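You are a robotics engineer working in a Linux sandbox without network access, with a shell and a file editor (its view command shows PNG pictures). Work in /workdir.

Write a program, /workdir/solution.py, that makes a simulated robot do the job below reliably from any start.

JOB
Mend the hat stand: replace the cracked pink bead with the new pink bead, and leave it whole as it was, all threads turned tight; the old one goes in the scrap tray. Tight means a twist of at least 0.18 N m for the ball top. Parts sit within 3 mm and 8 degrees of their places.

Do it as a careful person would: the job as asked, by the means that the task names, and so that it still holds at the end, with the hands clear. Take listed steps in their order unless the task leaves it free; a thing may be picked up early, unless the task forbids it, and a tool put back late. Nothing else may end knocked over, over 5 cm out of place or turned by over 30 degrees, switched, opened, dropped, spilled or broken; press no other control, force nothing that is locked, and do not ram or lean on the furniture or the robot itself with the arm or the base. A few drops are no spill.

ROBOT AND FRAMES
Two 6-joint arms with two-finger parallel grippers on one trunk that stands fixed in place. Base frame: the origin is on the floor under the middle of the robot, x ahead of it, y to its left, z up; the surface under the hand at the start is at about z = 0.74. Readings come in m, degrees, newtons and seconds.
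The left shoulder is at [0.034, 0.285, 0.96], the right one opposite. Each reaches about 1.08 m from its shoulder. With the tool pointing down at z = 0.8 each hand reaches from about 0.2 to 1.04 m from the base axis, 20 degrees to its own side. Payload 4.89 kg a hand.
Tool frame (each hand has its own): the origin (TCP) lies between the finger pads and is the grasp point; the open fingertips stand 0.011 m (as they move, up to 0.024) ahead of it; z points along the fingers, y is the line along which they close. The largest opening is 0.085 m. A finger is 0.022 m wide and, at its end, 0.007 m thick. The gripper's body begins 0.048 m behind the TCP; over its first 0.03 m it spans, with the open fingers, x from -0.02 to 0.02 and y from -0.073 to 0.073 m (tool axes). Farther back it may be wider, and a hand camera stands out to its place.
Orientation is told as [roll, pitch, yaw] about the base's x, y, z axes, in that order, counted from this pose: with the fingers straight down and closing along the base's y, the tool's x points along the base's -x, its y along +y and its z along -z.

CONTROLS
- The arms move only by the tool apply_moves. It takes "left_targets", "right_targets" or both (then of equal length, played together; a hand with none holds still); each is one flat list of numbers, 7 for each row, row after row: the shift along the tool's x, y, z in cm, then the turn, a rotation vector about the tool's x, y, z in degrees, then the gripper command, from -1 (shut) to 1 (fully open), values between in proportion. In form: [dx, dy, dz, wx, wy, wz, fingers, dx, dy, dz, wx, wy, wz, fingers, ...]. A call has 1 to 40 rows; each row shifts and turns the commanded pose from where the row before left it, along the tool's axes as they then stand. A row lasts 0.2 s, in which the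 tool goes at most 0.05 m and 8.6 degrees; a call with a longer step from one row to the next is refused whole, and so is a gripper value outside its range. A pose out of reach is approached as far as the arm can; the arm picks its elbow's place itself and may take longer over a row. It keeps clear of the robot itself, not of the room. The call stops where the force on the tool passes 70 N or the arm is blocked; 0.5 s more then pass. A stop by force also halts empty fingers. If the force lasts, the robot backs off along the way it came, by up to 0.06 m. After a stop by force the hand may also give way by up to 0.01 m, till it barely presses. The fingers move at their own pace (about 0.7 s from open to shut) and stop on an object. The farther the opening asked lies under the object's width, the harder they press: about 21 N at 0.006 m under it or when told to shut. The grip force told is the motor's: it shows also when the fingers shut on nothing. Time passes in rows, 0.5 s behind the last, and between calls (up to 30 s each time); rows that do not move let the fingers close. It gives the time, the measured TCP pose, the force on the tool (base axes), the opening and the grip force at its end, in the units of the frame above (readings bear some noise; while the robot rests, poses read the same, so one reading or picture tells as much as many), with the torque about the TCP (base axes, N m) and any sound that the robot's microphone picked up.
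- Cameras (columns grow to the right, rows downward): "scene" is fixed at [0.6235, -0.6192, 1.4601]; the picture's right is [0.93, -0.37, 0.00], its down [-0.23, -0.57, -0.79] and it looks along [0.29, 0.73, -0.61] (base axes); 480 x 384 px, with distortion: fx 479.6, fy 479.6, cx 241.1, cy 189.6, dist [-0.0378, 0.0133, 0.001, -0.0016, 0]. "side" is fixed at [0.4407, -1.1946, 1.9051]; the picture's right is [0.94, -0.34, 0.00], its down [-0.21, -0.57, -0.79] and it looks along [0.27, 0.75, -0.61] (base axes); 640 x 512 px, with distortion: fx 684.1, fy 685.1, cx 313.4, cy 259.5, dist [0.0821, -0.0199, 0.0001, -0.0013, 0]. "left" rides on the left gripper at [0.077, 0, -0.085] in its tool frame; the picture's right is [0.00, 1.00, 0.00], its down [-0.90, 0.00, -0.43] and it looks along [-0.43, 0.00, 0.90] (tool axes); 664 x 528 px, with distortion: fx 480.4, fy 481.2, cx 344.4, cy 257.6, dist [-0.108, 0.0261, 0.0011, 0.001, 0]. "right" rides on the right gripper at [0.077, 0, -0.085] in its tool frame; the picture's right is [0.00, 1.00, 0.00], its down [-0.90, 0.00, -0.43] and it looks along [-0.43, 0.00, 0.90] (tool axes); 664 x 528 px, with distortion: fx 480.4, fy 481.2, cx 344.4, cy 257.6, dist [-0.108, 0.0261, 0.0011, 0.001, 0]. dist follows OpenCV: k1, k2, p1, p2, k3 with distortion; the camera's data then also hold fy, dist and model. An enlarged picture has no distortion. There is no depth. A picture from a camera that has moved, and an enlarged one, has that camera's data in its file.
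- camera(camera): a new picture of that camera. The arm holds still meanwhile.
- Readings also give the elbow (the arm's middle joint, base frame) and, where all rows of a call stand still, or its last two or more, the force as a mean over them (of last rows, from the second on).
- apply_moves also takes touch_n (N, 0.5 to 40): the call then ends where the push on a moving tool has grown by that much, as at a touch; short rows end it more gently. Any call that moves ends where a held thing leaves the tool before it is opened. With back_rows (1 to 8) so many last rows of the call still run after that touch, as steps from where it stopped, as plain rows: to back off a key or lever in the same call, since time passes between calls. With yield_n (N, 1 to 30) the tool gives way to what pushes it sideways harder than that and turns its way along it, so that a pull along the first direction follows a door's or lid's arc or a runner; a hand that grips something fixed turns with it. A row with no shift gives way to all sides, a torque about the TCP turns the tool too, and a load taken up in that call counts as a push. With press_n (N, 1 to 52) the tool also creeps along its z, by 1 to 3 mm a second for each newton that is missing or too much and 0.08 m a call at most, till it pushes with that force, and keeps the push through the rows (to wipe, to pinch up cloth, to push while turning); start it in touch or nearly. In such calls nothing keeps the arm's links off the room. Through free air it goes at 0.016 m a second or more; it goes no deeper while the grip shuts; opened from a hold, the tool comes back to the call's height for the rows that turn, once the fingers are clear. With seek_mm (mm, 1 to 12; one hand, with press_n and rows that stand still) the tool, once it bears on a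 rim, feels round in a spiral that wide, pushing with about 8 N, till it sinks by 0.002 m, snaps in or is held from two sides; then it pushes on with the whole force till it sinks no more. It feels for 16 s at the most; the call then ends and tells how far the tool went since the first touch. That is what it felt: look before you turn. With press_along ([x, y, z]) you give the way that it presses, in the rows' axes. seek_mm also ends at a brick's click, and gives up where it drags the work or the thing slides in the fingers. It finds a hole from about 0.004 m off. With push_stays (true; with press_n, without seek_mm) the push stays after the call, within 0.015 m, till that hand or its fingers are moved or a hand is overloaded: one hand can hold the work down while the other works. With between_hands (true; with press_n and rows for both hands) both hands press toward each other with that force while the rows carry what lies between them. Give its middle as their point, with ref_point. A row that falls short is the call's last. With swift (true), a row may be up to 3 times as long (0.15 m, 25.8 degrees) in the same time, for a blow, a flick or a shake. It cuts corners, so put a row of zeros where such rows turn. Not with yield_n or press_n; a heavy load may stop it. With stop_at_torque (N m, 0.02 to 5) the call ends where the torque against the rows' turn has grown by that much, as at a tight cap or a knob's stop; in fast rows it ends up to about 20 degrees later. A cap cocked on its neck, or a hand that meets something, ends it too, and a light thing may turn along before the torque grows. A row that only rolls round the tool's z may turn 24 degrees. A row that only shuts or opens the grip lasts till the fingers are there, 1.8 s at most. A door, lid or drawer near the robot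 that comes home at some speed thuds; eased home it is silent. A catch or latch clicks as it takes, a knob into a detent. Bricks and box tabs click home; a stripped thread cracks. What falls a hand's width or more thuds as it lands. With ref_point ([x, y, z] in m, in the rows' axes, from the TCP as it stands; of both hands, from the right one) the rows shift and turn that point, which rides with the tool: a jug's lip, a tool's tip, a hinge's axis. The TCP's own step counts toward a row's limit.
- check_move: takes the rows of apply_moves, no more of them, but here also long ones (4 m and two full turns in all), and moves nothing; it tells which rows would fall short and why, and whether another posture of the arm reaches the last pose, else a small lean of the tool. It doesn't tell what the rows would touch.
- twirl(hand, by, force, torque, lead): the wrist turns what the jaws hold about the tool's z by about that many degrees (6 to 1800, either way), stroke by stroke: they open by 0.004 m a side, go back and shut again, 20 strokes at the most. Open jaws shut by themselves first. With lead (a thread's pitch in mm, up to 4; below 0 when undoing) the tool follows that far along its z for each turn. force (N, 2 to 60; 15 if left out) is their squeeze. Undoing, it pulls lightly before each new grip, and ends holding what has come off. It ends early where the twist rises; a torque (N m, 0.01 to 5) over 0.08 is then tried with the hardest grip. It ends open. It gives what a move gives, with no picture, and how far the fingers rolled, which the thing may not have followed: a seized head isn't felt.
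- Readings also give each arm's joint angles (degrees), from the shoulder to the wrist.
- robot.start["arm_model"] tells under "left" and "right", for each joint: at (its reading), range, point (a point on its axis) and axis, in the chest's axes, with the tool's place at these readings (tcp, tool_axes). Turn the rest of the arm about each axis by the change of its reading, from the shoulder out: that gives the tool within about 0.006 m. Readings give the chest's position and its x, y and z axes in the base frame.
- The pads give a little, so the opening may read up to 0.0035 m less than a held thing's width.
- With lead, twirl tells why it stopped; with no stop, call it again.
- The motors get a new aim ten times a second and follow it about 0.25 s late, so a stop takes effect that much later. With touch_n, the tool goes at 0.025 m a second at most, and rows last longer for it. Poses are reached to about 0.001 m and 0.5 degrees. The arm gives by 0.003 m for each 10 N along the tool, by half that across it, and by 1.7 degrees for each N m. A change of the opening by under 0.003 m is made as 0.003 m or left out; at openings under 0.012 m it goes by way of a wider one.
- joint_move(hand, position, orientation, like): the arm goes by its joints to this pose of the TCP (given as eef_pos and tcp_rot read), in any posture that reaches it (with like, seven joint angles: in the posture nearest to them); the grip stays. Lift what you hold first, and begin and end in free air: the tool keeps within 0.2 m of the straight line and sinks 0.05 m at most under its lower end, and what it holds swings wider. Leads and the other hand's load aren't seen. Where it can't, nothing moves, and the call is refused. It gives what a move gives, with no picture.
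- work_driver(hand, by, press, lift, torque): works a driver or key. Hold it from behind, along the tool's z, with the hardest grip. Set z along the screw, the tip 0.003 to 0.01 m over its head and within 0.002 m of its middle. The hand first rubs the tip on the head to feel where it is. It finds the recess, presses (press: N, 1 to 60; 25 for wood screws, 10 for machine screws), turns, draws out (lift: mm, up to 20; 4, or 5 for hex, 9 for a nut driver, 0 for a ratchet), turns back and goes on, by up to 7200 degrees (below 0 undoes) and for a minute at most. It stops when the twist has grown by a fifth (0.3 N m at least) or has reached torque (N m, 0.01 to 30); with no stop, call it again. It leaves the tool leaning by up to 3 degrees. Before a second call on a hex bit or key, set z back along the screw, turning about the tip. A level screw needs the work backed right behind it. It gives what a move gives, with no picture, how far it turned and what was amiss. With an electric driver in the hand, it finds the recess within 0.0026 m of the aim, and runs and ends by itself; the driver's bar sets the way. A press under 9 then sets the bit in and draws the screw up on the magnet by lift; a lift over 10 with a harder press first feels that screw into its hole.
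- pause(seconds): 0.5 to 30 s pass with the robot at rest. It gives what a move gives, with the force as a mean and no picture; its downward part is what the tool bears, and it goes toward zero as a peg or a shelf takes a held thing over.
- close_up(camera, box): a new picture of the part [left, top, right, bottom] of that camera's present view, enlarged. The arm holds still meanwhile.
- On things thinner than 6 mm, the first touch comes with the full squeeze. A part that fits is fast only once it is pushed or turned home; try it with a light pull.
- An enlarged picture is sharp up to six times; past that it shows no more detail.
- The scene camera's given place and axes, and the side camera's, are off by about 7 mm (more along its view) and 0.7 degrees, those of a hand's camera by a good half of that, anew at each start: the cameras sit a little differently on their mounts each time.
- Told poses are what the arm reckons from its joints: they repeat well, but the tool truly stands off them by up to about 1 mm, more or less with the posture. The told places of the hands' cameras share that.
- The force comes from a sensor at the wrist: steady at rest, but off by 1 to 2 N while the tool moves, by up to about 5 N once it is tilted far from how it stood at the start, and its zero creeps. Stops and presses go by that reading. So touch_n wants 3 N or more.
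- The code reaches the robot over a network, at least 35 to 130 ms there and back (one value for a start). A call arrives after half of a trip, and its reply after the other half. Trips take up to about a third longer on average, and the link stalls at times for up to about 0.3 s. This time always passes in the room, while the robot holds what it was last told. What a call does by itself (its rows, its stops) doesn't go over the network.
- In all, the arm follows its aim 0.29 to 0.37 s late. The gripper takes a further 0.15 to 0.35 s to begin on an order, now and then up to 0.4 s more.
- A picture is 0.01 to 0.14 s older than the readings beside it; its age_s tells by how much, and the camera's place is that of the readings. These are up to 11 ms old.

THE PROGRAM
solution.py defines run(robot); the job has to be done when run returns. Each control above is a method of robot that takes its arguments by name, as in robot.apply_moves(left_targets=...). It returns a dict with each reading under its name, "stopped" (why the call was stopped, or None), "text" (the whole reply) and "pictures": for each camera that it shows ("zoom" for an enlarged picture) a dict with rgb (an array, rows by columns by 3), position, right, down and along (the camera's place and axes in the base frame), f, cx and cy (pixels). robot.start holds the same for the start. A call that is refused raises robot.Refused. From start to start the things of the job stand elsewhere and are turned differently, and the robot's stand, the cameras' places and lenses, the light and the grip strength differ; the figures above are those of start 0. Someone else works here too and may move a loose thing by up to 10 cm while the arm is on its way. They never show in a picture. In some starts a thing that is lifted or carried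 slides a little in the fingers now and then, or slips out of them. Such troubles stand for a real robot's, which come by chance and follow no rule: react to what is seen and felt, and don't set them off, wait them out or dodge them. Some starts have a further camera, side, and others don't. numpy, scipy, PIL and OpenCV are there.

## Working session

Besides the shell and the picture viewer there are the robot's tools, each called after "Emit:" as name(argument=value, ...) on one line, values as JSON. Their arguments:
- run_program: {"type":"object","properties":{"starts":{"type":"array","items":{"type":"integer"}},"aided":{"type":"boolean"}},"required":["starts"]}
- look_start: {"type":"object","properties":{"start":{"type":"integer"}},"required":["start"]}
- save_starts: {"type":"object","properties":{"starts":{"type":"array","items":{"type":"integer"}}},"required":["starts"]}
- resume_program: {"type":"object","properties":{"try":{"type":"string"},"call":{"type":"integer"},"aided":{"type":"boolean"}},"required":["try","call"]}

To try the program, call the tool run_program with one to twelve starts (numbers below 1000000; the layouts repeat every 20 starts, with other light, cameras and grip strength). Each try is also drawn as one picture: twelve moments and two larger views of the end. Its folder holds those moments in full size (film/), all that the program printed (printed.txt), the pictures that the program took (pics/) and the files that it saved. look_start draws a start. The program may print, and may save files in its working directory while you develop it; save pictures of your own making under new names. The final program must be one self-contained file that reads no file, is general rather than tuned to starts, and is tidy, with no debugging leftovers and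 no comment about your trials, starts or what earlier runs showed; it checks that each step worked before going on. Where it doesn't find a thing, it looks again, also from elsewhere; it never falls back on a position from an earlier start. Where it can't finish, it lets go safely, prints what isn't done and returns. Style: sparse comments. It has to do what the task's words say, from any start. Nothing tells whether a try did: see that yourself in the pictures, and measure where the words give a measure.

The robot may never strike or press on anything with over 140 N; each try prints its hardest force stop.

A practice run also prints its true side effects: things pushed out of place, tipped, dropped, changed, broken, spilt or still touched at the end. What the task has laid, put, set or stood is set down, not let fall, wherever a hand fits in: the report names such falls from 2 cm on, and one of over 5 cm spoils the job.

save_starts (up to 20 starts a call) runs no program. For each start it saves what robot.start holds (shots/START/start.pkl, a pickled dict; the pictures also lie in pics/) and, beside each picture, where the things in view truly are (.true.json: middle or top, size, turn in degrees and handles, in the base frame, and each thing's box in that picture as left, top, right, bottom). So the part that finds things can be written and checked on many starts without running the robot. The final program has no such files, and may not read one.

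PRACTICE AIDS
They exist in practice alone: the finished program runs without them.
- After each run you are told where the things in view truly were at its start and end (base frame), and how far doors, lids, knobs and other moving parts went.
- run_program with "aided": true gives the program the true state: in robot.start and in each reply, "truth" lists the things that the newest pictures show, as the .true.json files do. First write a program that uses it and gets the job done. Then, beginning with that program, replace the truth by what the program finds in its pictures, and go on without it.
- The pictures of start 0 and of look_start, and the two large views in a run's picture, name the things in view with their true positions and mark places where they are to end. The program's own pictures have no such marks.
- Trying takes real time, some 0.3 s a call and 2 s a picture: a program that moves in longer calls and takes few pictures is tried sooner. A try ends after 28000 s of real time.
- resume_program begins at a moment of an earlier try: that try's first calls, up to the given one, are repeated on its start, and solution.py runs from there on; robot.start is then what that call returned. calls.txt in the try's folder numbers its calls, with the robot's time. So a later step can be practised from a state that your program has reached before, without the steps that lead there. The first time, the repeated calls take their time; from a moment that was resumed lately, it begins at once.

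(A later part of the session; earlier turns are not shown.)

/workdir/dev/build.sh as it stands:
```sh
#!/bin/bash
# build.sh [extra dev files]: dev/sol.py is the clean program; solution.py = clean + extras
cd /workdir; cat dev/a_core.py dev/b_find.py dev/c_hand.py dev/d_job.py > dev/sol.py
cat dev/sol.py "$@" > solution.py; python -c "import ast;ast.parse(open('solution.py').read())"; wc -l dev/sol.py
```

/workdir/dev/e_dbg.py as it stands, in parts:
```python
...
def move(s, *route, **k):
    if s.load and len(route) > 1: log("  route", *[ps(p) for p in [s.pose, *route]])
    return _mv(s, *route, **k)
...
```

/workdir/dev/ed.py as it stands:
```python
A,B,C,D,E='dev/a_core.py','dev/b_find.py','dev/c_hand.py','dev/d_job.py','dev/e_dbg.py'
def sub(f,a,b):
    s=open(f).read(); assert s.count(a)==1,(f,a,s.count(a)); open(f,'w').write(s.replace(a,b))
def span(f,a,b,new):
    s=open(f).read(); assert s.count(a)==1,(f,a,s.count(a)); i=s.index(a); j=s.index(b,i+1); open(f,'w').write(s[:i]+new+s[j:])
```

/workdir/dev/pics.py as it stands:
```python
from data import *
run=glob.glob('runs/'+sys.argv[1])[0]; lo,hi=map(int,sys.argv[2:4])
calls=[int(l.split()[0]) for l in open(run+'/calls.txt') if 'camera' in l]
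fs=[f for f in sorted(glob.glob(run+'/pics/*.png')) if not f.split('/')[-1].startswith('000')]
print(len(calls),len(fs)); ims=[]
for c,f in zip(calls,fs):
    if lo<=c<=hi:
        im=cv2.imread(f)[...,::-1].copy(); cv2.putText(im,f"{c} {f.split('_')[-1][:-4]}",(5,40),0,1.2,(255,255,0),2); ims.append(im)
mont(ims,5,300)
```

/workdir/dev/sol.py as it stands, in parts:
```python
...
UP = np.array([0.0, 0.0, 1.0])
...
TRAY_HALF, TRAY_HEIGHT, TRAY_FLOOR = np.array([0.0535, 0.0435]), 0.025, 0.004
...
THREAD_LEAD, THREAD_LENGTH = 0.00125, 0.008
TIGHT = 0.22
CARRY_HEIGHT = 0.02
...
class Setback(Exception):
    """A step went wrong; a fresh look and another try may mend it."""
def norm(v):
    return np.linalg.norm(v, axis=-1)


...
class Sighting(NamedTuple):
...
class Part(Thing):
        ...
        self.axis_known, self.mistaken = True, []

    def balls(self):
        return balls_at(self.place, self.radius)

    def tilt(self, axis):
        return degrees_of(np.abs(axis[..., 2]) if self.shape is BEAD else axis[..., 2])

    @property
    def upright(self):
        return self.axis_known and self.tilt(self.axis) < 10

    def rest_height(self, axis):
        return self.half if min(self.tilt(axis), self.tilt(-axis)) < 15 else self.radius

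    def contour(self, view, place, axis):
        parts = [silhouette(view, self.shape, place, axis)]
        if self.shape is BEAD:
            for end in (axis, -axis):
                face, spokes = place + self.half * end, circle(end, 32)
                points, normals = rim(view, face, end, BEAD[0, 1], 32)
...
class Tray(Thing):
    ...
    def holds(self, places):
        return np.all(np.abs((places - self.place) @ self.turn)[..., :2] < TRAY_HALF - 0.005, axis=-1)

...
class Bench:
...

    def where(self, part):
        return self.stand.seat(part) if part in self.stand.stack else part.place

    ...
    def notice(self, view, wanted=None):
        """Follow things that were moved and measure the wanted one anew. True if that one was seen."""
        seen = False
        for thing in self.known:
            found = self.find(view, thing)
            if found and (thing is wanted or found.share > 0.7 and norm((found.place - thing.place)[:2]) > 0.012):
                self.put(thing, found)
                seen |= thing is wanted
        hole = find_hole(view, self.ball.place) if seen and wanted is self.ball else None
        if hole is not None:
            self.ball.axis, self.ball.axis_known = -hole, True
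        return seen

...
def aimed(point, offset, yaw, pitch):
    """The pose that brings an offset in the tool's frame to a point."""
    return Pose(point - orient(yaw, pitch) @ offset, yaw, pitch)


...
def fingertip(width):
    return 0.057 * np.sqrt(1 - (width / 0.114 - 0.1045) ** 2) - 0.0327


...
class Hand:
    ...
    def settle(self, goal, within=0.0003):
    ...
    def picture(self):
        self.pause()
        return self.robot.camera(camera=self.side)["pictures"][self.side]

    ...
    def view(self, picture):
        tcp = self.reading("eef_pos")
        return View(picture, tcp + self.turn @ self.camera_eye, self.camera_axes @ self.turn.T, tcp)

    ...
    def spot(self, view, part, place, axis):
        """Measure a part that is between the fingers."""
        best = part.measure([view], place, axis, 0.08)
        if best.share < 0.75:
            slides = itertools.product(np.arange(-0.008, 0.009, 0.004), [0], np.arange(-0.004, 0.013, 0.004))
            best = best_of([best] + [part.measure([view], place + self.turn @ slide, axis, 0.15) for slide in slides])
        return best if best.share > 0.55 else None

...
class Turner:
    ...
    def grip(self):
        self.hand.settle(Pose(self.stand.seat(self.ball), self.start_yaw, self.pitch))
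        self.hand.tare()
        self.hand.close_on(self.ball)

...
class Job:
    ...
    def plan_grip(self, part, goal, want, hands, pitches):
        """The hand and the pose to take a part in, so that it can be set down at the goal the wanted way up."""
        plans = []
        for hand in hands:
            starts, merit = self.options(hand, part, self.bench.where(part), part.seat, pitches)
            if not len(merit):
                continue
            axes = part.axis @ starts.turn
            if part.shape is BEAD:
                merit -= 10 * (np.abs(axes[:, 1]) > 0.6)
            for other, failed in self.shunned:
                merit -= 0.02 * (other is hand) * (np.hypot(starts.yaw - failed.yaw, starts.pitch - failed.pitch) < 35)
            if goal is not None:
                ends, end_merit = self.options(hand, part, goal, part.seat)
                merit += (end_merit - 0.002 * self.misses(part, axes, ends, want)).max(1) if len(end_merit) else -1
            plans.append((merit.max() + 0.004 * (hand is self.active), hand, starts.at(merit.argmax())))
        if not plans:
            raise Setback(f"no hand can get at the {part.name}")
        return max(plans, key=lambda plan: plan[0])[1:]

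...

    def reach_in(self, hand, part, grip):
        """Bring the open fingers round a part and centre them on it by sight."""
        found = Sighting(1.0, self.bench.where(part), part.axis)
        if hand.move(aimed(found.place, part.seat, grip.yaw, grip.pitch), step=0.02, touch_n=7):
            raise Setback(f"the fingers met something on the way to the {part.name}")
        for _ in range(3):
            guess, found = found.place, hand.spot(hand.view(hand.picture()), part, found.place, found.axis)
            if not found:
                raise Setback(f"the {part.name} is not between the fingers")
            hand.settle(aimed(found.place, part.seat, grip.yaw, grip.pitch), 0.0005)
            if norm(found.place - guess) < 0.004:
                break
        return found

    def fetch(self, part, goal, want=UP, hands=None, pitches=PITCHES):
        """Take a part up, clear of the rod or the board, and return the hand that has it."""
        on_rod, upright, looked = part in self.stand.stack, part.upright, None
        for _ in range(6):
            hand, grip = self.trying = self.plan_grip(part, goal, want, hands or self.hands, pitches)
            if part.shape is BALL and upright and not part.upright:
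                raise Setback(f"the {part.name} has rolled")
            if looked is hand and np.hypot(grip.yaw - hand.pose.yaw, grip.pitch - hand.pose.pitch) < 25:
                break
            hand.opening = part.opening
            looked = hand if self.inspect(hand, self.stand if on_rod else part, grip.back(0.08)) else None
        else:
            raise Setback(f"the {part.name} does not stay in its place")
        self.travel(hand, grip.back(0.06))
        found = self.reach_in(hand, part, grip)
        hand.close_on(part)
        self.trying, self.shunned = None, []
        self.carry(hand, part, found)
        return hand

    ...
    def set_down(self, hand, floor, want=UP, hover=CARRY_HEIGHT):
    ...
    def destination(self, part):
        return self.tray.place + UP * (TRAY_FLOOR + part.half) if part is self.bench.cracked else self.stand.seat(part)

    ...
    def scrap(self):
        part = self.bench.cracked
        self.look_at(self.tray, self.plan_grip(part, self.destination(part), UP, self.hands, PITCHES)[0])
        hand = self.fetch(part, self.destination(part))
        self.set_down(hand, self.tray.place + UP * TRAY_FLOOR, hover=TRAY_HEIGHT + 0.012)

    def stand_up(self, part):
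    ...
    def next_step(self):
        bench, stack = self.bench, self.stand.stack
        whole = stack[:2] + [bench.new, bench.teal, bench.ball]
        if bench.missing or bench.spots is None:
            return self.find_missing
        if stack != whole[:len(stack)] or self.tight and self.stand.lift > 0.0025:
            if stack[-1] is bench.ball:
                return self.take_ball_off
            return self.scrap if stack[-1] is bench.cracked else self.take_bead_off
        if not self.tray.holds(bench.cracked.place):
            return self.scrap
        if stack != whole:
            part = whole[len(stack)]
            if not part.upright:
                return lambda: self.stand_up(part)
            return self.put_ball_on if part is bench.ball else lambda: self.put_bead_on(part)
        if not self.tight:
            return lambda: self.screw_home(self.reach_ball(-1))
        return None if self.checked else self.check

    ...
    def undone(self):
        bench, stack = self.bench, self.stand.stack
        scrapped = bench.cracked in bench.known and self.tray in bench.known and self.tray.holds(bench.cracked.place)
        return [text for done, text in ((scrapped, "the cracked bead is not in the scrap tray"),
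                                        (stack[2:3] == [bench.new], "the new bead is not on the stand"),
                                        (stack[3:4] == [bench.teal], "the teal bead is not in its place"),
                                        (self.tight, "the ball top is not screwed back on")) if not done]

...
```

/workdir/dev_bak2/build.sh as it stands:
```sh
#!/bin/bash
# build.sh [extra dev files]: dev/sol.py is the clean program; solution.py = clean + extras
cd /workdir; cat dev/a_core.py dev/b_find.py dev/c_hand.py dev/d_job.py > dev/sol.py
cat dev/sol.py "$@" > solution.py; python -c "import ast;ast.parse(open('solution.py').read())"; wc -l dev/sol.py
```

Emit:
run_program(starts=[62,67,69,70,71,73,74,79], aided=true)

```text
start 62: the program ran to its end; ended at 880 s after 554 calls; force stops 0; side effects: none; picture: runs/015_start62/film.png
truly, at the start (base frame, m): hat stand foot middle [0.856, -0.053, 0.835], turned -74.0 degrees; white bead middle [0.856, -0.053, 0.785], turned -74.0 degrees; yellow bead middle [0.856, -0.053, 0.821], turned -74.0 degrees; pink bead middle [0.872, 0.12, 0.767], turned -156.0 degrees; teal bead middle [0.856, -0.053, 0.893], turned -74.0 degrees; ball top middle [0.856, -0.053, 0.937], turned -74.0 degrees; cracked pink bead middle [0.856, -0.053, 0.857], turned -74.0 degrees; scrap top [0.834, -0.21, 0.753], turned -84.0 degrees; scrap tray middle [0.834, -0.21, 0.761], turned -84.0 degrees
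truly, at the end (base frame, m): hat stand foot middle [0.856, -0.054, 0.835], turned -77.0 degrees; white bead middle [0.856, -0.054, 0.785], turned -77.0 degrees; yellow bead middle [0.856, -0.054, 0.821], turned -77.0 degrees; pink bead middle [0.856, -0.055, 0.857], turned -142.0 degrees; teal bead middle [0.856, -0.054, 0.893], turned -93.0 degrees; ball top middle [0.856, -0.054, 0.937], turned 33.0 degrees; cracked pink bead middle [0.833, -0.21, 0.771], turned -64.0 degrees; scrap top [0.833, -0.21, 0.753], turned -84.0 degrees
[267] DROP ball top [749.8  35.5 830.9]
[268] Setback: the ball top slipped out of the fingers
[288] Setback: the right hand does not get to its place
[306] Setback: the left hand does not get to its place
[554] The hat stand is mended.
[554] end 880 tight T 0.38

start 67: the program ran to its end; ended at 766 s after 461 calls; force stops 0; side effects: none; picture: runs/015_start67/film.png
truly, at the start (base frame, m): hat stand foot middle [0.798, 0.043, 0.835], turned -79.0 degrees; white bead middle [0.798, 0.043, 0.785], turned -79.0 degrees; yellow bead middle [0.798, 0.043, 0.821], turned -79.0 degrees; pink bead middle [0.759, 0.27, 0.767], turned -61.0 degrees; teal bead middle [0.798, 0.043, 0.893], turned -79.0 degrees; ball top middle [0.798, 0.043, 0.937], turned -79.0 degrees; cracked pink bead middle [0.798, 0.043, 0.857], turned -79.0 degrees; scrap top [0.773, -0.182, 0.753], turned -91.0 degrees; scrap tray middle [0.773, -0.182, 0.761], turned -91.0 degrees
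truly, at the end (base frame, m): hat stand foot middle [0.798, 0.042, 0.835], turned -82.0 degrees; white bead middle [0.798, 0.042, 0.785], turned -82.0 degrees; yellow bead middle [0.798, 0.042, 0.821], turned -82.0 degrees; pink bead middle [0.797, 0.042, 0.857], turned -83.0 degrees; teal bead middle [0.797, 0.042, 0.893], turned -131.0 degrees; ball top middle [0.798, 0.042, 0.937], turned 136.0 degrees; cracked pink bead middle [0.77, -0.183, 0.771], turned -72.0 degrees; scrap top [0.773, -0.182, 0.753], turned -91.0 degrees
[239] DROP ball top [801.5 140.  962.1]
[240] Setback: the ball top slipped out of the fingers
[461] The hat stand is mended.
[461] end 766 tight T 0.32

start 69: the program ran to its end; ended at 817 s after 489 calls; force stops 0; side effects: none; picture: runs/015_start69/film.png
truly, at the start (base frame, m): hat stand foot middle [0.818, 0.035, 0.835], turned -115.0 degrees; white bead middle [0.818, 0.035, 0.785], turned -115.0 degrees; yellow bead middle [0.818, 0.035, 0.821], turned -115.0 degrees; pink bead middle [0.689, -0.003, 0.767], turned -25.0 degrees; teal bead middle [0.818, 0.035, 0.893], turned -115.0 degrees; ball top middle [0.818, 0.035, 0.937], turned -115.0 degrees; cracked pink bead middle [0.818, 0.035, 0.857], turned -115.0 degrees; scrap top [0.777, -0.19, 0.753], turned -88.0 degrees; scrap tray middle [0.777, -0.19, 0.761], turned -88.0 degrees
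truly, at the end (base frame, m): hat stand foot middle [0.816, 0.034, 0.835], turned -116.0 degrees; white bead middle [0.816, 0.034, 0.785], turned -116.0 degrees; yellow bead middle [0.816, 0.034, 0.821], turned -116.0 degrees; pink bead middle [0.815, 0.034, 0.857], turned -19.0 degrees; teal bead middle [0.816, 0.034, 0.893], turned -82.0 degrees; ball top middle [0.816, 0.034, 0.937], turned 102.0 degrees; cracked pink bead middle [0.775, -0.191, 0.771], turned -130.0 degrees; scrap top [0.777, -0.19, 0.753], turned -88.0 degrees
[263] DROP ball top [781.9 104.  962.3]
[264] Setback: the ball top slipped out of the fingers
[489] The hat stand is mended.
[489] end 817 tight T 0.24

start 70: the program ran to its end; ended at 834 s after 520 calls; force stops 0; side effects: none; picture: runs/015_start70/film.png
truly, at the start (base frame, m): hat stand foot middle [0.793, -0.07, 0.835], turned -59.0 degrees; white bead middle [0.793, -0.07, 0.785], turned -59.0 degrees; yellow bead middle [0.793, -0.07, 0.821], turned -59.0 degrees; pink bead middle [0.837, 0.153, 0.767], turned 23.0 degrees; teal bead middle [0.793, -0.07, 0.893], turned -59.0 degrees; ball top middle [0.793, -0.07, 0.937], turned -59.0 degrees; cracked pink bead middle [0.793, -0.07, 0.857], turned -59.0 degrees; scrap top [0.754, -0.217, 0.753], turned -94.0 degrees; scrap tray middle [0.754, -0.217, 0.761], turned -94.0 degrees; mending board middle [0.848, -0.024, 0.744], turned -94.0 degrees
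truly, at the end (base frame, m): hat stand foot middle [0.796, -0.069, 0.835], turned -59.0 degrees; white bead middle [0.795, -0.069, 0.785], turned -59.0 degrees; yellow bead middle [0.795, -0.069, 0.821], turned -59.0 degrees; pink bead middle [0.796, -0.069, 0.857], turned 72.0 degrees; teal bead middle [0.795, -0.07, 0.893], turned -60.0 degrees; ball top middle [0.796, -0.069, 0.937], turned -106.0 degrees; cracked pink bead middle [0.753, -0.22, 0.771], turned -57.0 degrees; scrap top [0.754, -0.217, 0.753], turned -94.0 degrees
[208] DROP new pink bead [820.4  84.5 801.4]
[209] Setback: the new pink bead slipped out of the fingers
[293] DROP ball top [764.7 -62.3 962.6]
[294] Setback: the ball top slipped out of the fingers
[520] The hat stand is mended.
[520] end 834 tight T 0.38

start 71: the program ran to its end; ended at 726 s after 451 calls; force stops 0; side effects: none; picture: runs/015_start71/film.png
truly, at the start (base frame, m): hat stand foot middle [0.844, 0.053, 0.835], turned -75.0 degrees; white bead middle [0.844, 0.053, 0.785], turned -75.0 degrees; yellow bead middle [0.844, 0.053, 0.821], turned -75.0 degrees; pink bead middle [0.873, 0.216, 0.767], turned 104.0 degrees; teal bead middle [0.844, 0.053, 0.893], turned -75.0 degrees; ball top middle [0.844, 0.053, 0.937], turned -75.0 degrees; cracked pink bead middle [0.844, 0.053, 0.857], turned -75.0 degrees; scrap top [0.876, -0.083, 0.753], turned -149.0 degrees
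truly, at the end (base frame, m): hat stand foot middle [0.844, 0.052, 0.835], turned -77.0 degrees; white bead middle [0.844, 0.053, 0.785], turned -78.0 degrees; yellow bead middle [0.844, 0.053, 0.821], turned -78.0 degrees; pink bead middle [0.844, 0.053, 0.857], turned 112.0 degrees; teal bead middle [0.844, 0.053, 0.893], turned -83.0 degrees; ball top middle [0.844, 0.052, 0.937], turned 147.0 degrees; cracked pink bead middle [0.873, -0.083, 0.771], turned -105.0 degrees; scrap top [0.876, -0.083, 0.753], turned -149.0 degrees
[201] DROP new pink bead [831.2 158.1 851.9]
[202] Setback: the new pink bead slipped out of the fingers
[215] Setback: the fingers met something on the way to the new pink bead
[451] The hat stand is mended.
[451] end 726 tight T 0.37

start 73: the program ran to its end; ended at 703 s after 459 calls; force stops 0; side effects: none; picture: runs/015_start73/film.png
truly, at the start (base frame, m): hat stand foot middle [0.849, 0.093, 0.835], turned -58.0 degrees; white bead middle [0.849, 0.093, 0.785], turned -58.0 degrees; yellow bead middle [0.849, 0.093, 0.821], turned -58.0 degrees; pink bead middle [0.745, 0.225, 0.767], turned 21.0 degrees; teal bead middle [0.849, 0.093, 0.893], turned -58.0 degrees; ball top middle [0.849, 0.093, 0.937], turned -58.0 degrees; cracked pink bead middle [0.849, 0.093, 0.857], turned -58.0 degrees; scrap top [0.782, -0.078, 0.753], turned -94.0 degrees
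truly, at the end (base frame, m): hat stand foot middle [0.85, 0.092, 0.835], turned -60.0 degrees; white bead middle [0.85, 0.092, 0.785], turned -60.0 degrees; yellow bead middle [0.85, 0.092, 0.821], turned -60.0 degrees; pink bead middle [0.849, 0.092, 0.857], turned 10.0 degrees; teal bead middle [0.85, 0.092, 0.893], turned -72.0 degrees; ball top middle [0.85, 0.092, 0.937], turned 155.0 degrees; cracked pink bead middle [0.78, -0.075, 0.771], turned -66.0 degrees; scrap top [0.782, -0.078, 0.753], turned -94.0 degrees
[238] Setback: the ball top has rolled
[257] DROP ball top [812.9 251.3 794.4]
[459] The hat stand is mended.
[459] end 703 tight T 0.37

start 74: the program ran to its end; ended at 864 s after 535 calls; force stops 0; side effects: none; picture: runs/015_start74/film.png
truly, at the start (base frame, m): hat stand foot middle [0.876, 0.102, 0.835], turned -83.0 degrees; white bead middle [0.876, 0.102, 0.785], turned -83.0 degrees; yellow bead middle [0.876, 0.102, 0.821], turned -83.0 degrees; pink bead middle [0.787, 0.253, 0.767], turned -176.0 degrees; teal bead middle [0.876, 0.102, 0.893], turned -83.0 degrees; ball top middle [0.876, 0.102, 0.937], turned -83.0 degrees; cracked pink bead middle [0.876, 0.102, 0.857], turned -83.0 degrees; scrap top [0.857, -0.056, 0.753], turned -94.0 degrees
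truly, at the end (base frame, m): hat stand foot middle [0.877, 0.104, 0.835], turned -86.0 degrees; white bead middle [0.877, 0.104, 0.785], turned -86.0 degrees; yellow bead middle [0.877, 0.104, 0.821], turned -86.0 degrees; pink bead middle [0.876, 0.103, 0.857], turned 170.0 degrees; teal bead middle [0.877, 0.103, 0.893], turned -119.0 degrees; ball top middle [0.877, 0.104, 0.937], turned 43.0 degrees; cracked pink bead middle [0.855, -0.057, 0.771], turned -81.0 degrees; scrap top [0.857, -0.056, 0.753], turned -94.0 degrees
[270] DROP ball top [827.2 247.8 815.3]
[271] Setback: the ball top slipped out of the fingers
[535] The hat stand is mended.
[535] end 864 tight T 0.32

start 79: the program ran to its end; ended at 661 s after 436 calls; force stops 0; side effects: none; picture: runs/015_start79/film.png
truly, at the start (base frame, m): hat stand foot middle [0.811, 0.078, 0.835], turned -101.0 degrees; white bead middle [0.811, 0.078, 0.785], turned -101.0 degrees; yellow bead middle [0.811, 0.078, 0.821], turned -101.0 degrees; pink bead middle [0.698, 0.126, 0.767], turned -73.0 degrees; teal bead middle [0.811, 0.078, 0.893], turned -101.0 degrees; ball top middle [0.811, 0.078, 0.937], turned -101.0 degrees; cracked pink bead middle [0.811, 0.078, 0.857], turned -101.0 degrees; scrap top [0.756, -0.123, 0.753], turned -94.0 degrees; scrap tray middle [0.756, -0.123, 0.761], turned -94.0 degrees
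truly, at the end (base frame, m): hat stand foot middle [0.812, 0.075, 0.835], turned -103.0 degrees; white bead middle [0.812, 0.075, 0.785], turned -103.0 degrees; yellow bead middle [0.812, 0.075, 0.821], turned -103.0 degrees; pink bead middle [0.812, 0.075, 0.857], turned -78.0 degrees; teal bead middle [0.812, 0.076, 0.893], turned -161.0 degrees; ball top middle [0.812, 0.075, 0.937], turned 105.0 degrees; cracked pink bead middle [0.754, -0.123, 0.771], turned -95.0 degrees; scrap top [0.756, -0.123, 0.753], turned -94.0 degrees
[222] DROP teal bead [733.6 186.5 841.8]
[223] Setback: the teal bead slipped out of the fingers
[436] The hat stand is mended.
[436] end 661 tight T 0.28
```

```bash
cd /workdir; L(){ awk -F'[[ ]' -v a=$2 -v b=$3 '$2>=a && $2<=b' runs/015_start$1/log.txt | cut -c1-210; echo; }; L 62 268 345; L 71 202 232; L 73 232 262; grep -B9 "tighten True" runs/015_start69/log.txt | cut -c1-150
```

```text
[268 t=406 r=516] Setback: the ball top slipped out of the fingers
[268 t=406 r=516] ^^^ setback
[268 t=406 r=516] == recover
[271 t=412 r=520] == find_missing
[274 t=417 r=524]   put ball top [694.7 -63.7 769.6] s0.88 ax[-0.0, 0.0, 1.0]  err[-0.3 -3.7  3.6] tilt123
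[274 t=417 r=524] == stand_up ball top
[274 t=417 r=524] == examine ball top
[277 t=426 r=531]   put ball top [695.1 -61.3 766.3] s0.83 ax[-0.0, 0.0, 1.0]  err[ 0.1 -1.3  0.3] tilt123
[277 t=426 r=531]   HOLE [-0.29, -0.76, 0.58] tilt 125.24680586449266
[277 t=426 r=531]   plan ball top right [695.1 -61.3 766.3] y-111 p-35
[280 t=431 r=535]   put ball top [694.9 -61.4 765.6] s0.92 ax[0.29, 0.76, -0.58]  err[-0.1 -1.4 -0.4] tilt123
[280 t=431 r=535]   plan ball top right [694.9 -61.4 765.6] y-111 p-35
[284 t=437 r=543]     spot ball top tool[ 0.9 -1.2  2.1] at[695.2 -60.8 765.6] s0.77 tilt125.2 err[ 0.2 -0.8 -0.4] tilt123 w0.0695 F[0.4 0.2 6. ]
[288 t=442 r=555] Setback: the right hand does not get to its place
[288 t=442 r=555] ^^^ setback
[288 t=442 r=555] == recover
[291 t=447 r=567] == stand_up ball top
[291 t=447 r=567] == examine ball top
[294 t=451 r=571]   put ball top [695.1 -61.3 766. ] s0.84 ax[0.29, 0.76, -0.58]  err[ 0.1 -1.3  0. ] tilt123
[294 t=451 r=571]   HOLE [-0.29, -0.76, 0.57] tilt 125.03934719693834
[294 t=451 r=572]   plan ball top left [695.1 -61.3 766. ] y-107 p-35
[298 t=465 r=583]   put cracked pink bead [ 847.4 -279.6  757.7] s0.71 ax[0.96, -0.08, 0.28]  err[ 15.4 -70.6 -13.3] tilt0
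[298 t=465 r=583]   put ball top [694.7 -62.4 765.8] s0.94 ax[0.29, 0.76, -0.57]  err[-0.3 -2.4 -0.2] tilt123
[298 t=465 r=583]   plan ball top left [694.7 -62.4 765.8] y-108 p-35
[302 t=472 r=593]     spot ball top tool[ 1.7 -1.7  1.7] at[694.8 -61.2 765.6] s0.76 tilt125.0 err[-0.2 -1.2 -0.4] tilt123 w0.0695 F[-0.7  1.8  3.9]
[306 t=477 r=607] Setback: the left hand does not get to its place
[306 t=477 r=607] ^^^ setback
[306 t=477 r=607] == recover
[309 t=482 r=619] == scrap
[309 t=482 r=619]   plan cracked pink bead right [ 849.1 -279.8  765.6] y170 p-5
[313 t=492 r=627]   put scrap tray [ 833.1 -210.2  748.1] s0.99 ax[-0.11, 0.99, 0.0]  err[-0.9 -0.2] tilt0
[313 t=492 r=627]   put cracked pink bead [ 830.6 -210.   773.9] s0.82 ax[-0.0, -0.0, 1.0]  err[-1.4 -1.   2.9] tilt0
[313 t=492 r=627]   plan cracked pink bead right [ 827.5 -212.2  781.1] y-144 p35
[316 t=499 r=633]   put cracked pink bead [ 831.6 -210.   773.4] s0.88 ax[-0.0, -0.0, 1.0]  err[-0.4 -1.   2.4] tilt0
[316 t=499 r=634]   plan cracked pink bead right [ 828.5 -212.2  780.5] y-144 p35
[320 t=506 r=640]     spot cracked pink bead tool[-0.4 -0.1  9. ] at[ 832.4 -209.8  772.3] s0.94 tilt0.2 err[ 0.4 -0.8  1.3] tilt0 w0.0601 F[ 0.4  0.2 -0.9]
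[328 t=514 r=651]     spot cracked pink bead tool[-0.4  0.   7.7] at[ 832.9 -210.3  785.9] s0.86 tilt0.5 err[ 0.9 -0.3  0.9] tilt0 w0.0441 F[ 0.3  0.2 -2.1]
[328 t=514 r=651]   set_down at [ 833.1 -210.2  752.1]
[331 t=516 r=654]     spot cracked pink bead tool[-0.4  0.   7.7] at[ 832.8 -210.1  806.9] s0.84 tilt0.5 err[ 0.8 -0.1  1.9] tilt0 w0.0441 F[ 0.4  0.8 -1.6]
[333 t=520 r=660]   let_go [ 833.6 -209.9  772.7] F [0.3 0.6 0.8]
[338 t=525 r=667]   put cracked pink bead [ 833.  -210.6  773.4] s0.89 ax[-0.0, -0.0, 1.0]  err[-0.  -0.6  2.4] tilt0
[338 t=525 r=667] == stand_up ball top
[338 t=525 r=667] == examine ball top
[341 t=529 r=670]   put ball top [695.4 -61.6 766.2] s0.86 ax[0.29, 0.76, -0.57]  err[ 0.4 -1.6  0.2] tilt123
[341 t=529 r=670]   HOLE [-0.29, -0.76, 0.58] tilt 125.59383654879787
[341 t=529 r=671]   plan ball top right [695.4 -61.6 766.2] y-111 p-35
[344 t=534 r=675]   put ball top [695.1 -61.8 765.6] s0.89 ax[0.29, 0.76, -0.58]  err[ 0.1 -1.8 -0.4] tilt123
[344 t=534 r=676]   plan ball top right [695.1 -61.8 765.6] y-111 p-35

[202 t=313 r=426] Setback: the new pink bead slipped out of the fingers
[202 t=313 r=426] ^^^ setback
[202 t=313 r=426] == recover
[204 t=317 r=429] == find_missing
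[207 t=325 r=435]   put new pink bead [849.9 157.6 769.9] s0.82 ax[0.94, 0.28, 0.18]  err[-3.1 -1.4 -0.1] tilt90
[207 t=325 r=435] == stand_up new pink bead
[207 t=325 r=435] == examine new pink bead
[210 t=334 r=442]   put new pink bead [853.2 159.3 769.7] s0.94 ax[-0.3, 0.95, 0.0]  err[ 0.2  0.3 -0.3] tilt90
[210 t=334 r=443]   plan new pink bead left [851.5 163.9 776.2] y-69 p-30
[213 t=344 r=449]   put new pink bead [852.1 160.1 770.9] s0.88 ax[-0.3, 0.95, 0.01]  err[-0.9  1.1  0.9] tilt90
[213 t=344 r=450]   plan new pink bead left [850.2 165.2 776.9] y-69 p-35
[215 t=349 r=455] Setback: the fingers met something on the way to the new pink bead
[215 t=349 r=455] ^^^ setback
[215 t=349 r=455] == recover
[218 t=355 r=460] == stand_up new pink bead
[218 t=355 r=460] == examine new pink bead
[221 t=363 r=466]   put new pink bead [852.8 159.4 769.8] s0.97 ax[-0.31, 0.95, 0.0]  err[-0.2  0.4 -0.2] tilt90
[221 t=363 r=466]   plan new pink bead left [851.7 164.8 775.7] y101 p50
[224 t=367 r=470]   put new pink bead [853.2 159.4 770.8] s0.96 ax[-0.31, 0.95, -0.0]  err[0.2 0.4 0.8] tilt90
[224 t=367 r=470]   plan new pink bead left [852.2 164.8 776.7] y101 p50
[228 t=374 r=475]     spot new pink bead tool[-1.4  0.2  8.6] at[852.8 159.2 770.5] s0.93 tilt89.7 err[-0.2  0.2  0.5] tilt90 w0.06 F[-0.7  2.5  0.9]

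[232 t=353 r=505]   put hat stand [848.9  93.8 748.9] s0.85 ax[0.0, 0.0, 1.0]  err[-0.1  0.8] tilt0
[232 t=353 r=505] == put_ball_on
[232 t=353 r=505]   plan ball top left [854.9 233.  775.6] y-174 p0
[235 t=359 r=512]   NOT SEEN ball top
[238 t=362 r=515]   put ball top [784.2 281.6 772.7] s0.76 ax[0.0, -0.0, 1.0]  err[-0.8  0.6 -2.3] tilt123
[238 t=362 r=515]   plan ball top left [784.2 281.6 772.7] y-140 p0
[238 t=362 r=515] Setback: the ball top has rolled
[238 t=362 r=515] ^^^ setback
[238 t=362 r=515] == recover
[240 t=366 r=517] == stand_up ball top
[240 t=366 r=517] == examine ball top
[244 t=377 r=524]   put ball top [785.  281.7 775.4] s0.86 ax[0.0, -0.0, 1.0]  err[-0.   0.7  0.4] tilt123
[244 t=377 r=524]   HOLE [-0.62, 0.53, 0.58] tilt 125.14250952784325
[244 t=377 r=525]   plan ball top left [785.  281.7 775.4] y130 p-35
[247 t=382 r=529]   put ball top [785.  282.  774.8] s0.91 ax[0.62, -0.53, -0.58]  err[ 0.   1.  -0.2] tilt123
[247 t=382 r=529]   plan ball top left [785.  282.  774.8] y130 p-35
[251 t=388 r=533]     spot ball top tool[ 0.2 -0.  -0.8] at[785.4 281.5 775.1] s0.75 tilt125.1 err[0.4 0.5 0.1] tilt123 w0.0697 F[ 0.5  1.2 -1. ]
[256 t=393 r=540]     spot ball top tool[-0.1 -0.1  1.4] at[784.9 282.2 793. ] s0.65 tilt125.1 err[-0.1  0.2  0. ] tilt122 w0.0547 F[ 0.8  1.7 -1.6]
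[256 t=393 r=540] == park  
[256 t=393 r=540]   set_down at [829.7 233.6 748.5]
[257 t=395 r=544] DROP ball top [812.9 251.3 794.4]
[261 t=400 r=554]     spot ball top tool[-10.2   0.   17. ] at[836.2 231.  776.9] s0.64 tilt36.3 err[-0.8 -0.  -1.1] tilt57 w0.0531 F[-0.6 -2.1  1.7]

[424 t=701 r=1019]     spot ball top tool[-0.2  0.8 -0.3] at[816.7  34.  938.2] s0.84 tilt0.0 err[-0.3 -1.  -0.8] tilt0 w0.0696 F[ 0.6 -0.5 -0.7]
[432 t=723 r=1093]   stroke 300@8 stop=False yaw-150 lift0.82 push7.3 T0.05 F[-0.6  0.7  6.7] [118.0, -116.0]
[437 t=730 r=1102]     spot ball top tool[ 0.4 -0.2 -0.3] at[816.5  33.7 937.1] s0.82 tilt0.0 err[-0.5 -0.3 -0.9] tilt0 w0.0696 F[ 0.6  0.1 -0.7]
[444 t=749 r=1163]   stroke 300@8 stop=False yaw-150 lift-0.32 push6.4 T0.03 F[0.3 0.7 5.5] [178.0, -116.0]
[450 t=758 r=1173]     spot ball top tool[-0.   0.5 -0.8] at[815.9  33.3 936.2] s0.89 tilt0.0 err[-0.1 -0.7 -0.8] tilt0 w0.0696 F[ 0.4  0.  -0.1]
[458 t=771 r=1203]   stroke 300@8 stop=True yaw80 lift-0.39 push1.3 T0.03 F[0.5 1.7 1. ] [108.0, -116.0]
[462 t=775 r=1208]     spot ball top tool[-0.5  0.2  0. ] at[815.7  33.5 935.9] s0.82 tilt0.0 err[-0.3 -0.5 -1.1] tilt0 w0.0696 F[ 0.3  0.  -0.8]
[470 t=786 r=1226]   stroke 4@2 stop=False yaw146 lift-0.48 push9.2 T0.25 F[-0.4  0.4  8.6] [105.0, -116.0]
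[472 t=789 r=1236]   stroke 4@2 stop=False yaw142 lift-0.49 push11.1 T0.24 F[ 1.   1.9 10.5] [102.0, -116.0]
[472 t=789 r=1236]   tighten True T0.24
```

```bash
cd /workdir; awk -F'[[ ]' '$2>=344 && $2<=362' runs/015_start62/log.txt | cut -c1-170; grep "put ball\|put teal" runs/015_start71/log.txt | head -3 | cut -c1-120; ls runs/015_start62/film; python dev/pics.py 015_start62 277 303; cp my/a.png my/b.png; python dev/pics.py 015_start71 207 228; python -c "
import cv2,numpy as np
cv2.imwrite('my/a.png',np.vstack([cv2.imread('my/b.png'),cv2.imread('my/a.png')]))"
```

```text
[344 t=534 r=675]   put ball top [695.1 -61.8 765.6] s0.89 ax[0.29, 0.76, -0.58]  err[ 0.1 -1.8 -0.4] tilt123
[344 t=534 r=676]   plan ball top right [695.1 -61.8 765.6] y-111 p-35
[348 t=540 r=685]     spot ball top tool[ 1.2 -1.2  2.3] at[695.3 -60.7 765.9] s0.75 tilt125.6 err[ 0.3 -0.7 -0.1] tilt123 w0.0693 F[ 1.  -1.   6.9]
[356 t=548 r=712]     spot ball top tool[0.9 0.  6.4] at[691.2 -63.4 779.2] s0.68 tilt125.7 err[ 0.2 -0.4  0.2] tilt122 w0.0548 F[ 0.7 -1.1 -0.3]
[359 t=551 r=715]     spot ball top tool[0.8 0.2 6.8] at[691.7 -63.6 793.4] s0.64 tilt125.9 err[ 0.7 -0.6  0.4] tilt123 w0.0548 F[ 0.1 -1.7 -0.2]
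[359 t=551 r=715] == park  
[359 t=551 r=715]   set_down at [760.6  42.8 748.1]
[362 t=556 r=722]     spot ball top tool[0.9 0.1 6.4] at[760.7  42.6 794.4] s0.86 tilt35.5 err[ 0.7 -0.4 -0.6] tilt33 w0.0548 F[-0.1  0.7 -2.1]
[135 t=196 r=297]   put ball top [767.9 171.9 774.7] s0.83 ax[-0.0, -0.0, 1.0]  err[-0.1 -0.1 -0.3] tilt0
[157 t=228 r=334]   put teal bead [812.1 312.2 767.8] s0.96 ax[0.0, -0.0, 1.0]  err[0.1 1.2 0.8] tilt0
[279 t=451 r=564]   put teal bead [811.9 312.  768.1] s0.96 ax[0.0, -0.0, 1.0]  err[-0.1  1.   1.1] tilt0
00_0s.png
01_37s.png
02_77s.png
03_99s.png
04_143s.png
05_202s.png
06_285s.png
07_405s.png
08_572s.png
09_669s.png
10_787s.png
11_880s.png
94 94
76 76
```

View /workdir/my/a.png

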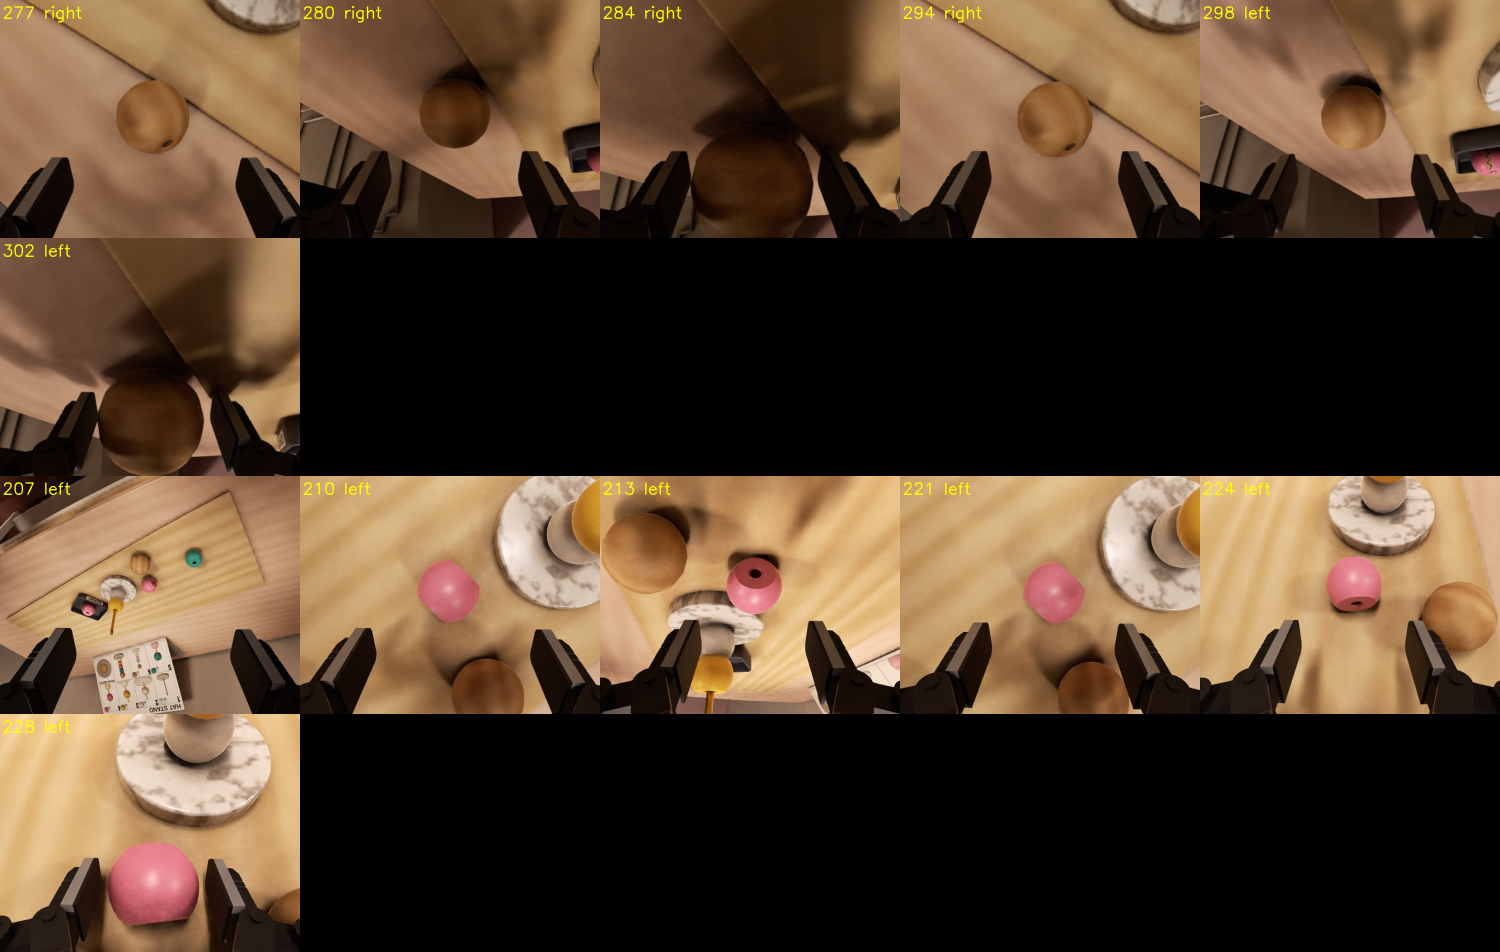

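```bash
cd /workdir; cat > /tmp/e1.py <<'EOF'
import sys; sys.path.insert(0,'dev')
from ed import *
span(D,'    def reach_in(self, hand, part, grip):','    def fetch(','''    def reach_in(self, hand, part, grip):
        """Bring the open fingers round a part and centre them on it by sight."""
        def around(place):
            # A part on the bare table is taken higher up, as the board's edge may lie under a fingertip.
            height = max(place[2], self.bench.level + part.half)
            return aimed(np.r_[place[:2], height], part.seat, grip.yaw, grip.pitch)

        found = Sighting(1.0, self.bench.where(part), part.axis)
        if hand.move(around(found.place), step=0.02, touch_n=7):
            raise Setback(f"the fingers met something on the way to the {part.name}")
        for _ in range(3):
            guess, found = found.place, hand.spot(hand.view(hand.picture()), part, found.place, found.axis)
            if not found:
                raise Setback(f"the {part.name} is not between the fingers")
            hand.settle(around(found.place), 0.0005)
            if norm(found.place - guess) < 0.004:
                break
        return found

''')
sub(B,"found.share > 0.7 and norm((found.place - thing.place)[:2]) > 0.012","found.share > 0.78 and norm((found.place - thing.place)[:2]) > 0.012")
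sub(A,"TIGHT = 0.22","TIGHT = 0.25")
sub(D,"merit -= 0.02 * (other is hand)","merit -= 0.05 * (other is hand)")
sub(D,'''        hand = self.fetch(part, self.destination(part))
        self.set_down(hand, self.tray.place + UP * TRAY_FLOOR, hover=TRAY_HEIGHT + 0.012)
''','''        if not self.bench.scrapped:
            hand = self.fetch(part, self.destination(part))
            self.set_down(hand, self.tray.place + UP * TRAY_FLOOR, hover=TRAY_HEIGHT + 0.012)
''')
sub(D,"        if not self.tray.holds(bench.cracked.place):\n","        if not bench.scrapped:\n")
sub(D,'''        scrapped = bench.cracked in bench.known and self.tray in bench.known and self.tray.holds(bench.cracked.place)
        return [text for done, text in ((scrapped, "the''','''        return [text for done, text in ((bench.scrapped, "the''')
sub(B,'''    def where(self, part):''','''    @property
    def scrapped(self):
        return self.cracked in self.known and self.tray in self.known and self.tray.holds(self.cracked.place)

    def where(self, part):''')
EOF
python /tmp/e1.py; sed -i 's/^DROPS, WEIGHTS = .*/DROPS, WEIGHTS = 3, [0.25, 0.25, 0.25, 0.25]/' dev/f_drop.py; dev/build.sh dev/e_dbg.py dev/f_drop.py
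```

```text
1537 dev/sol.py
```

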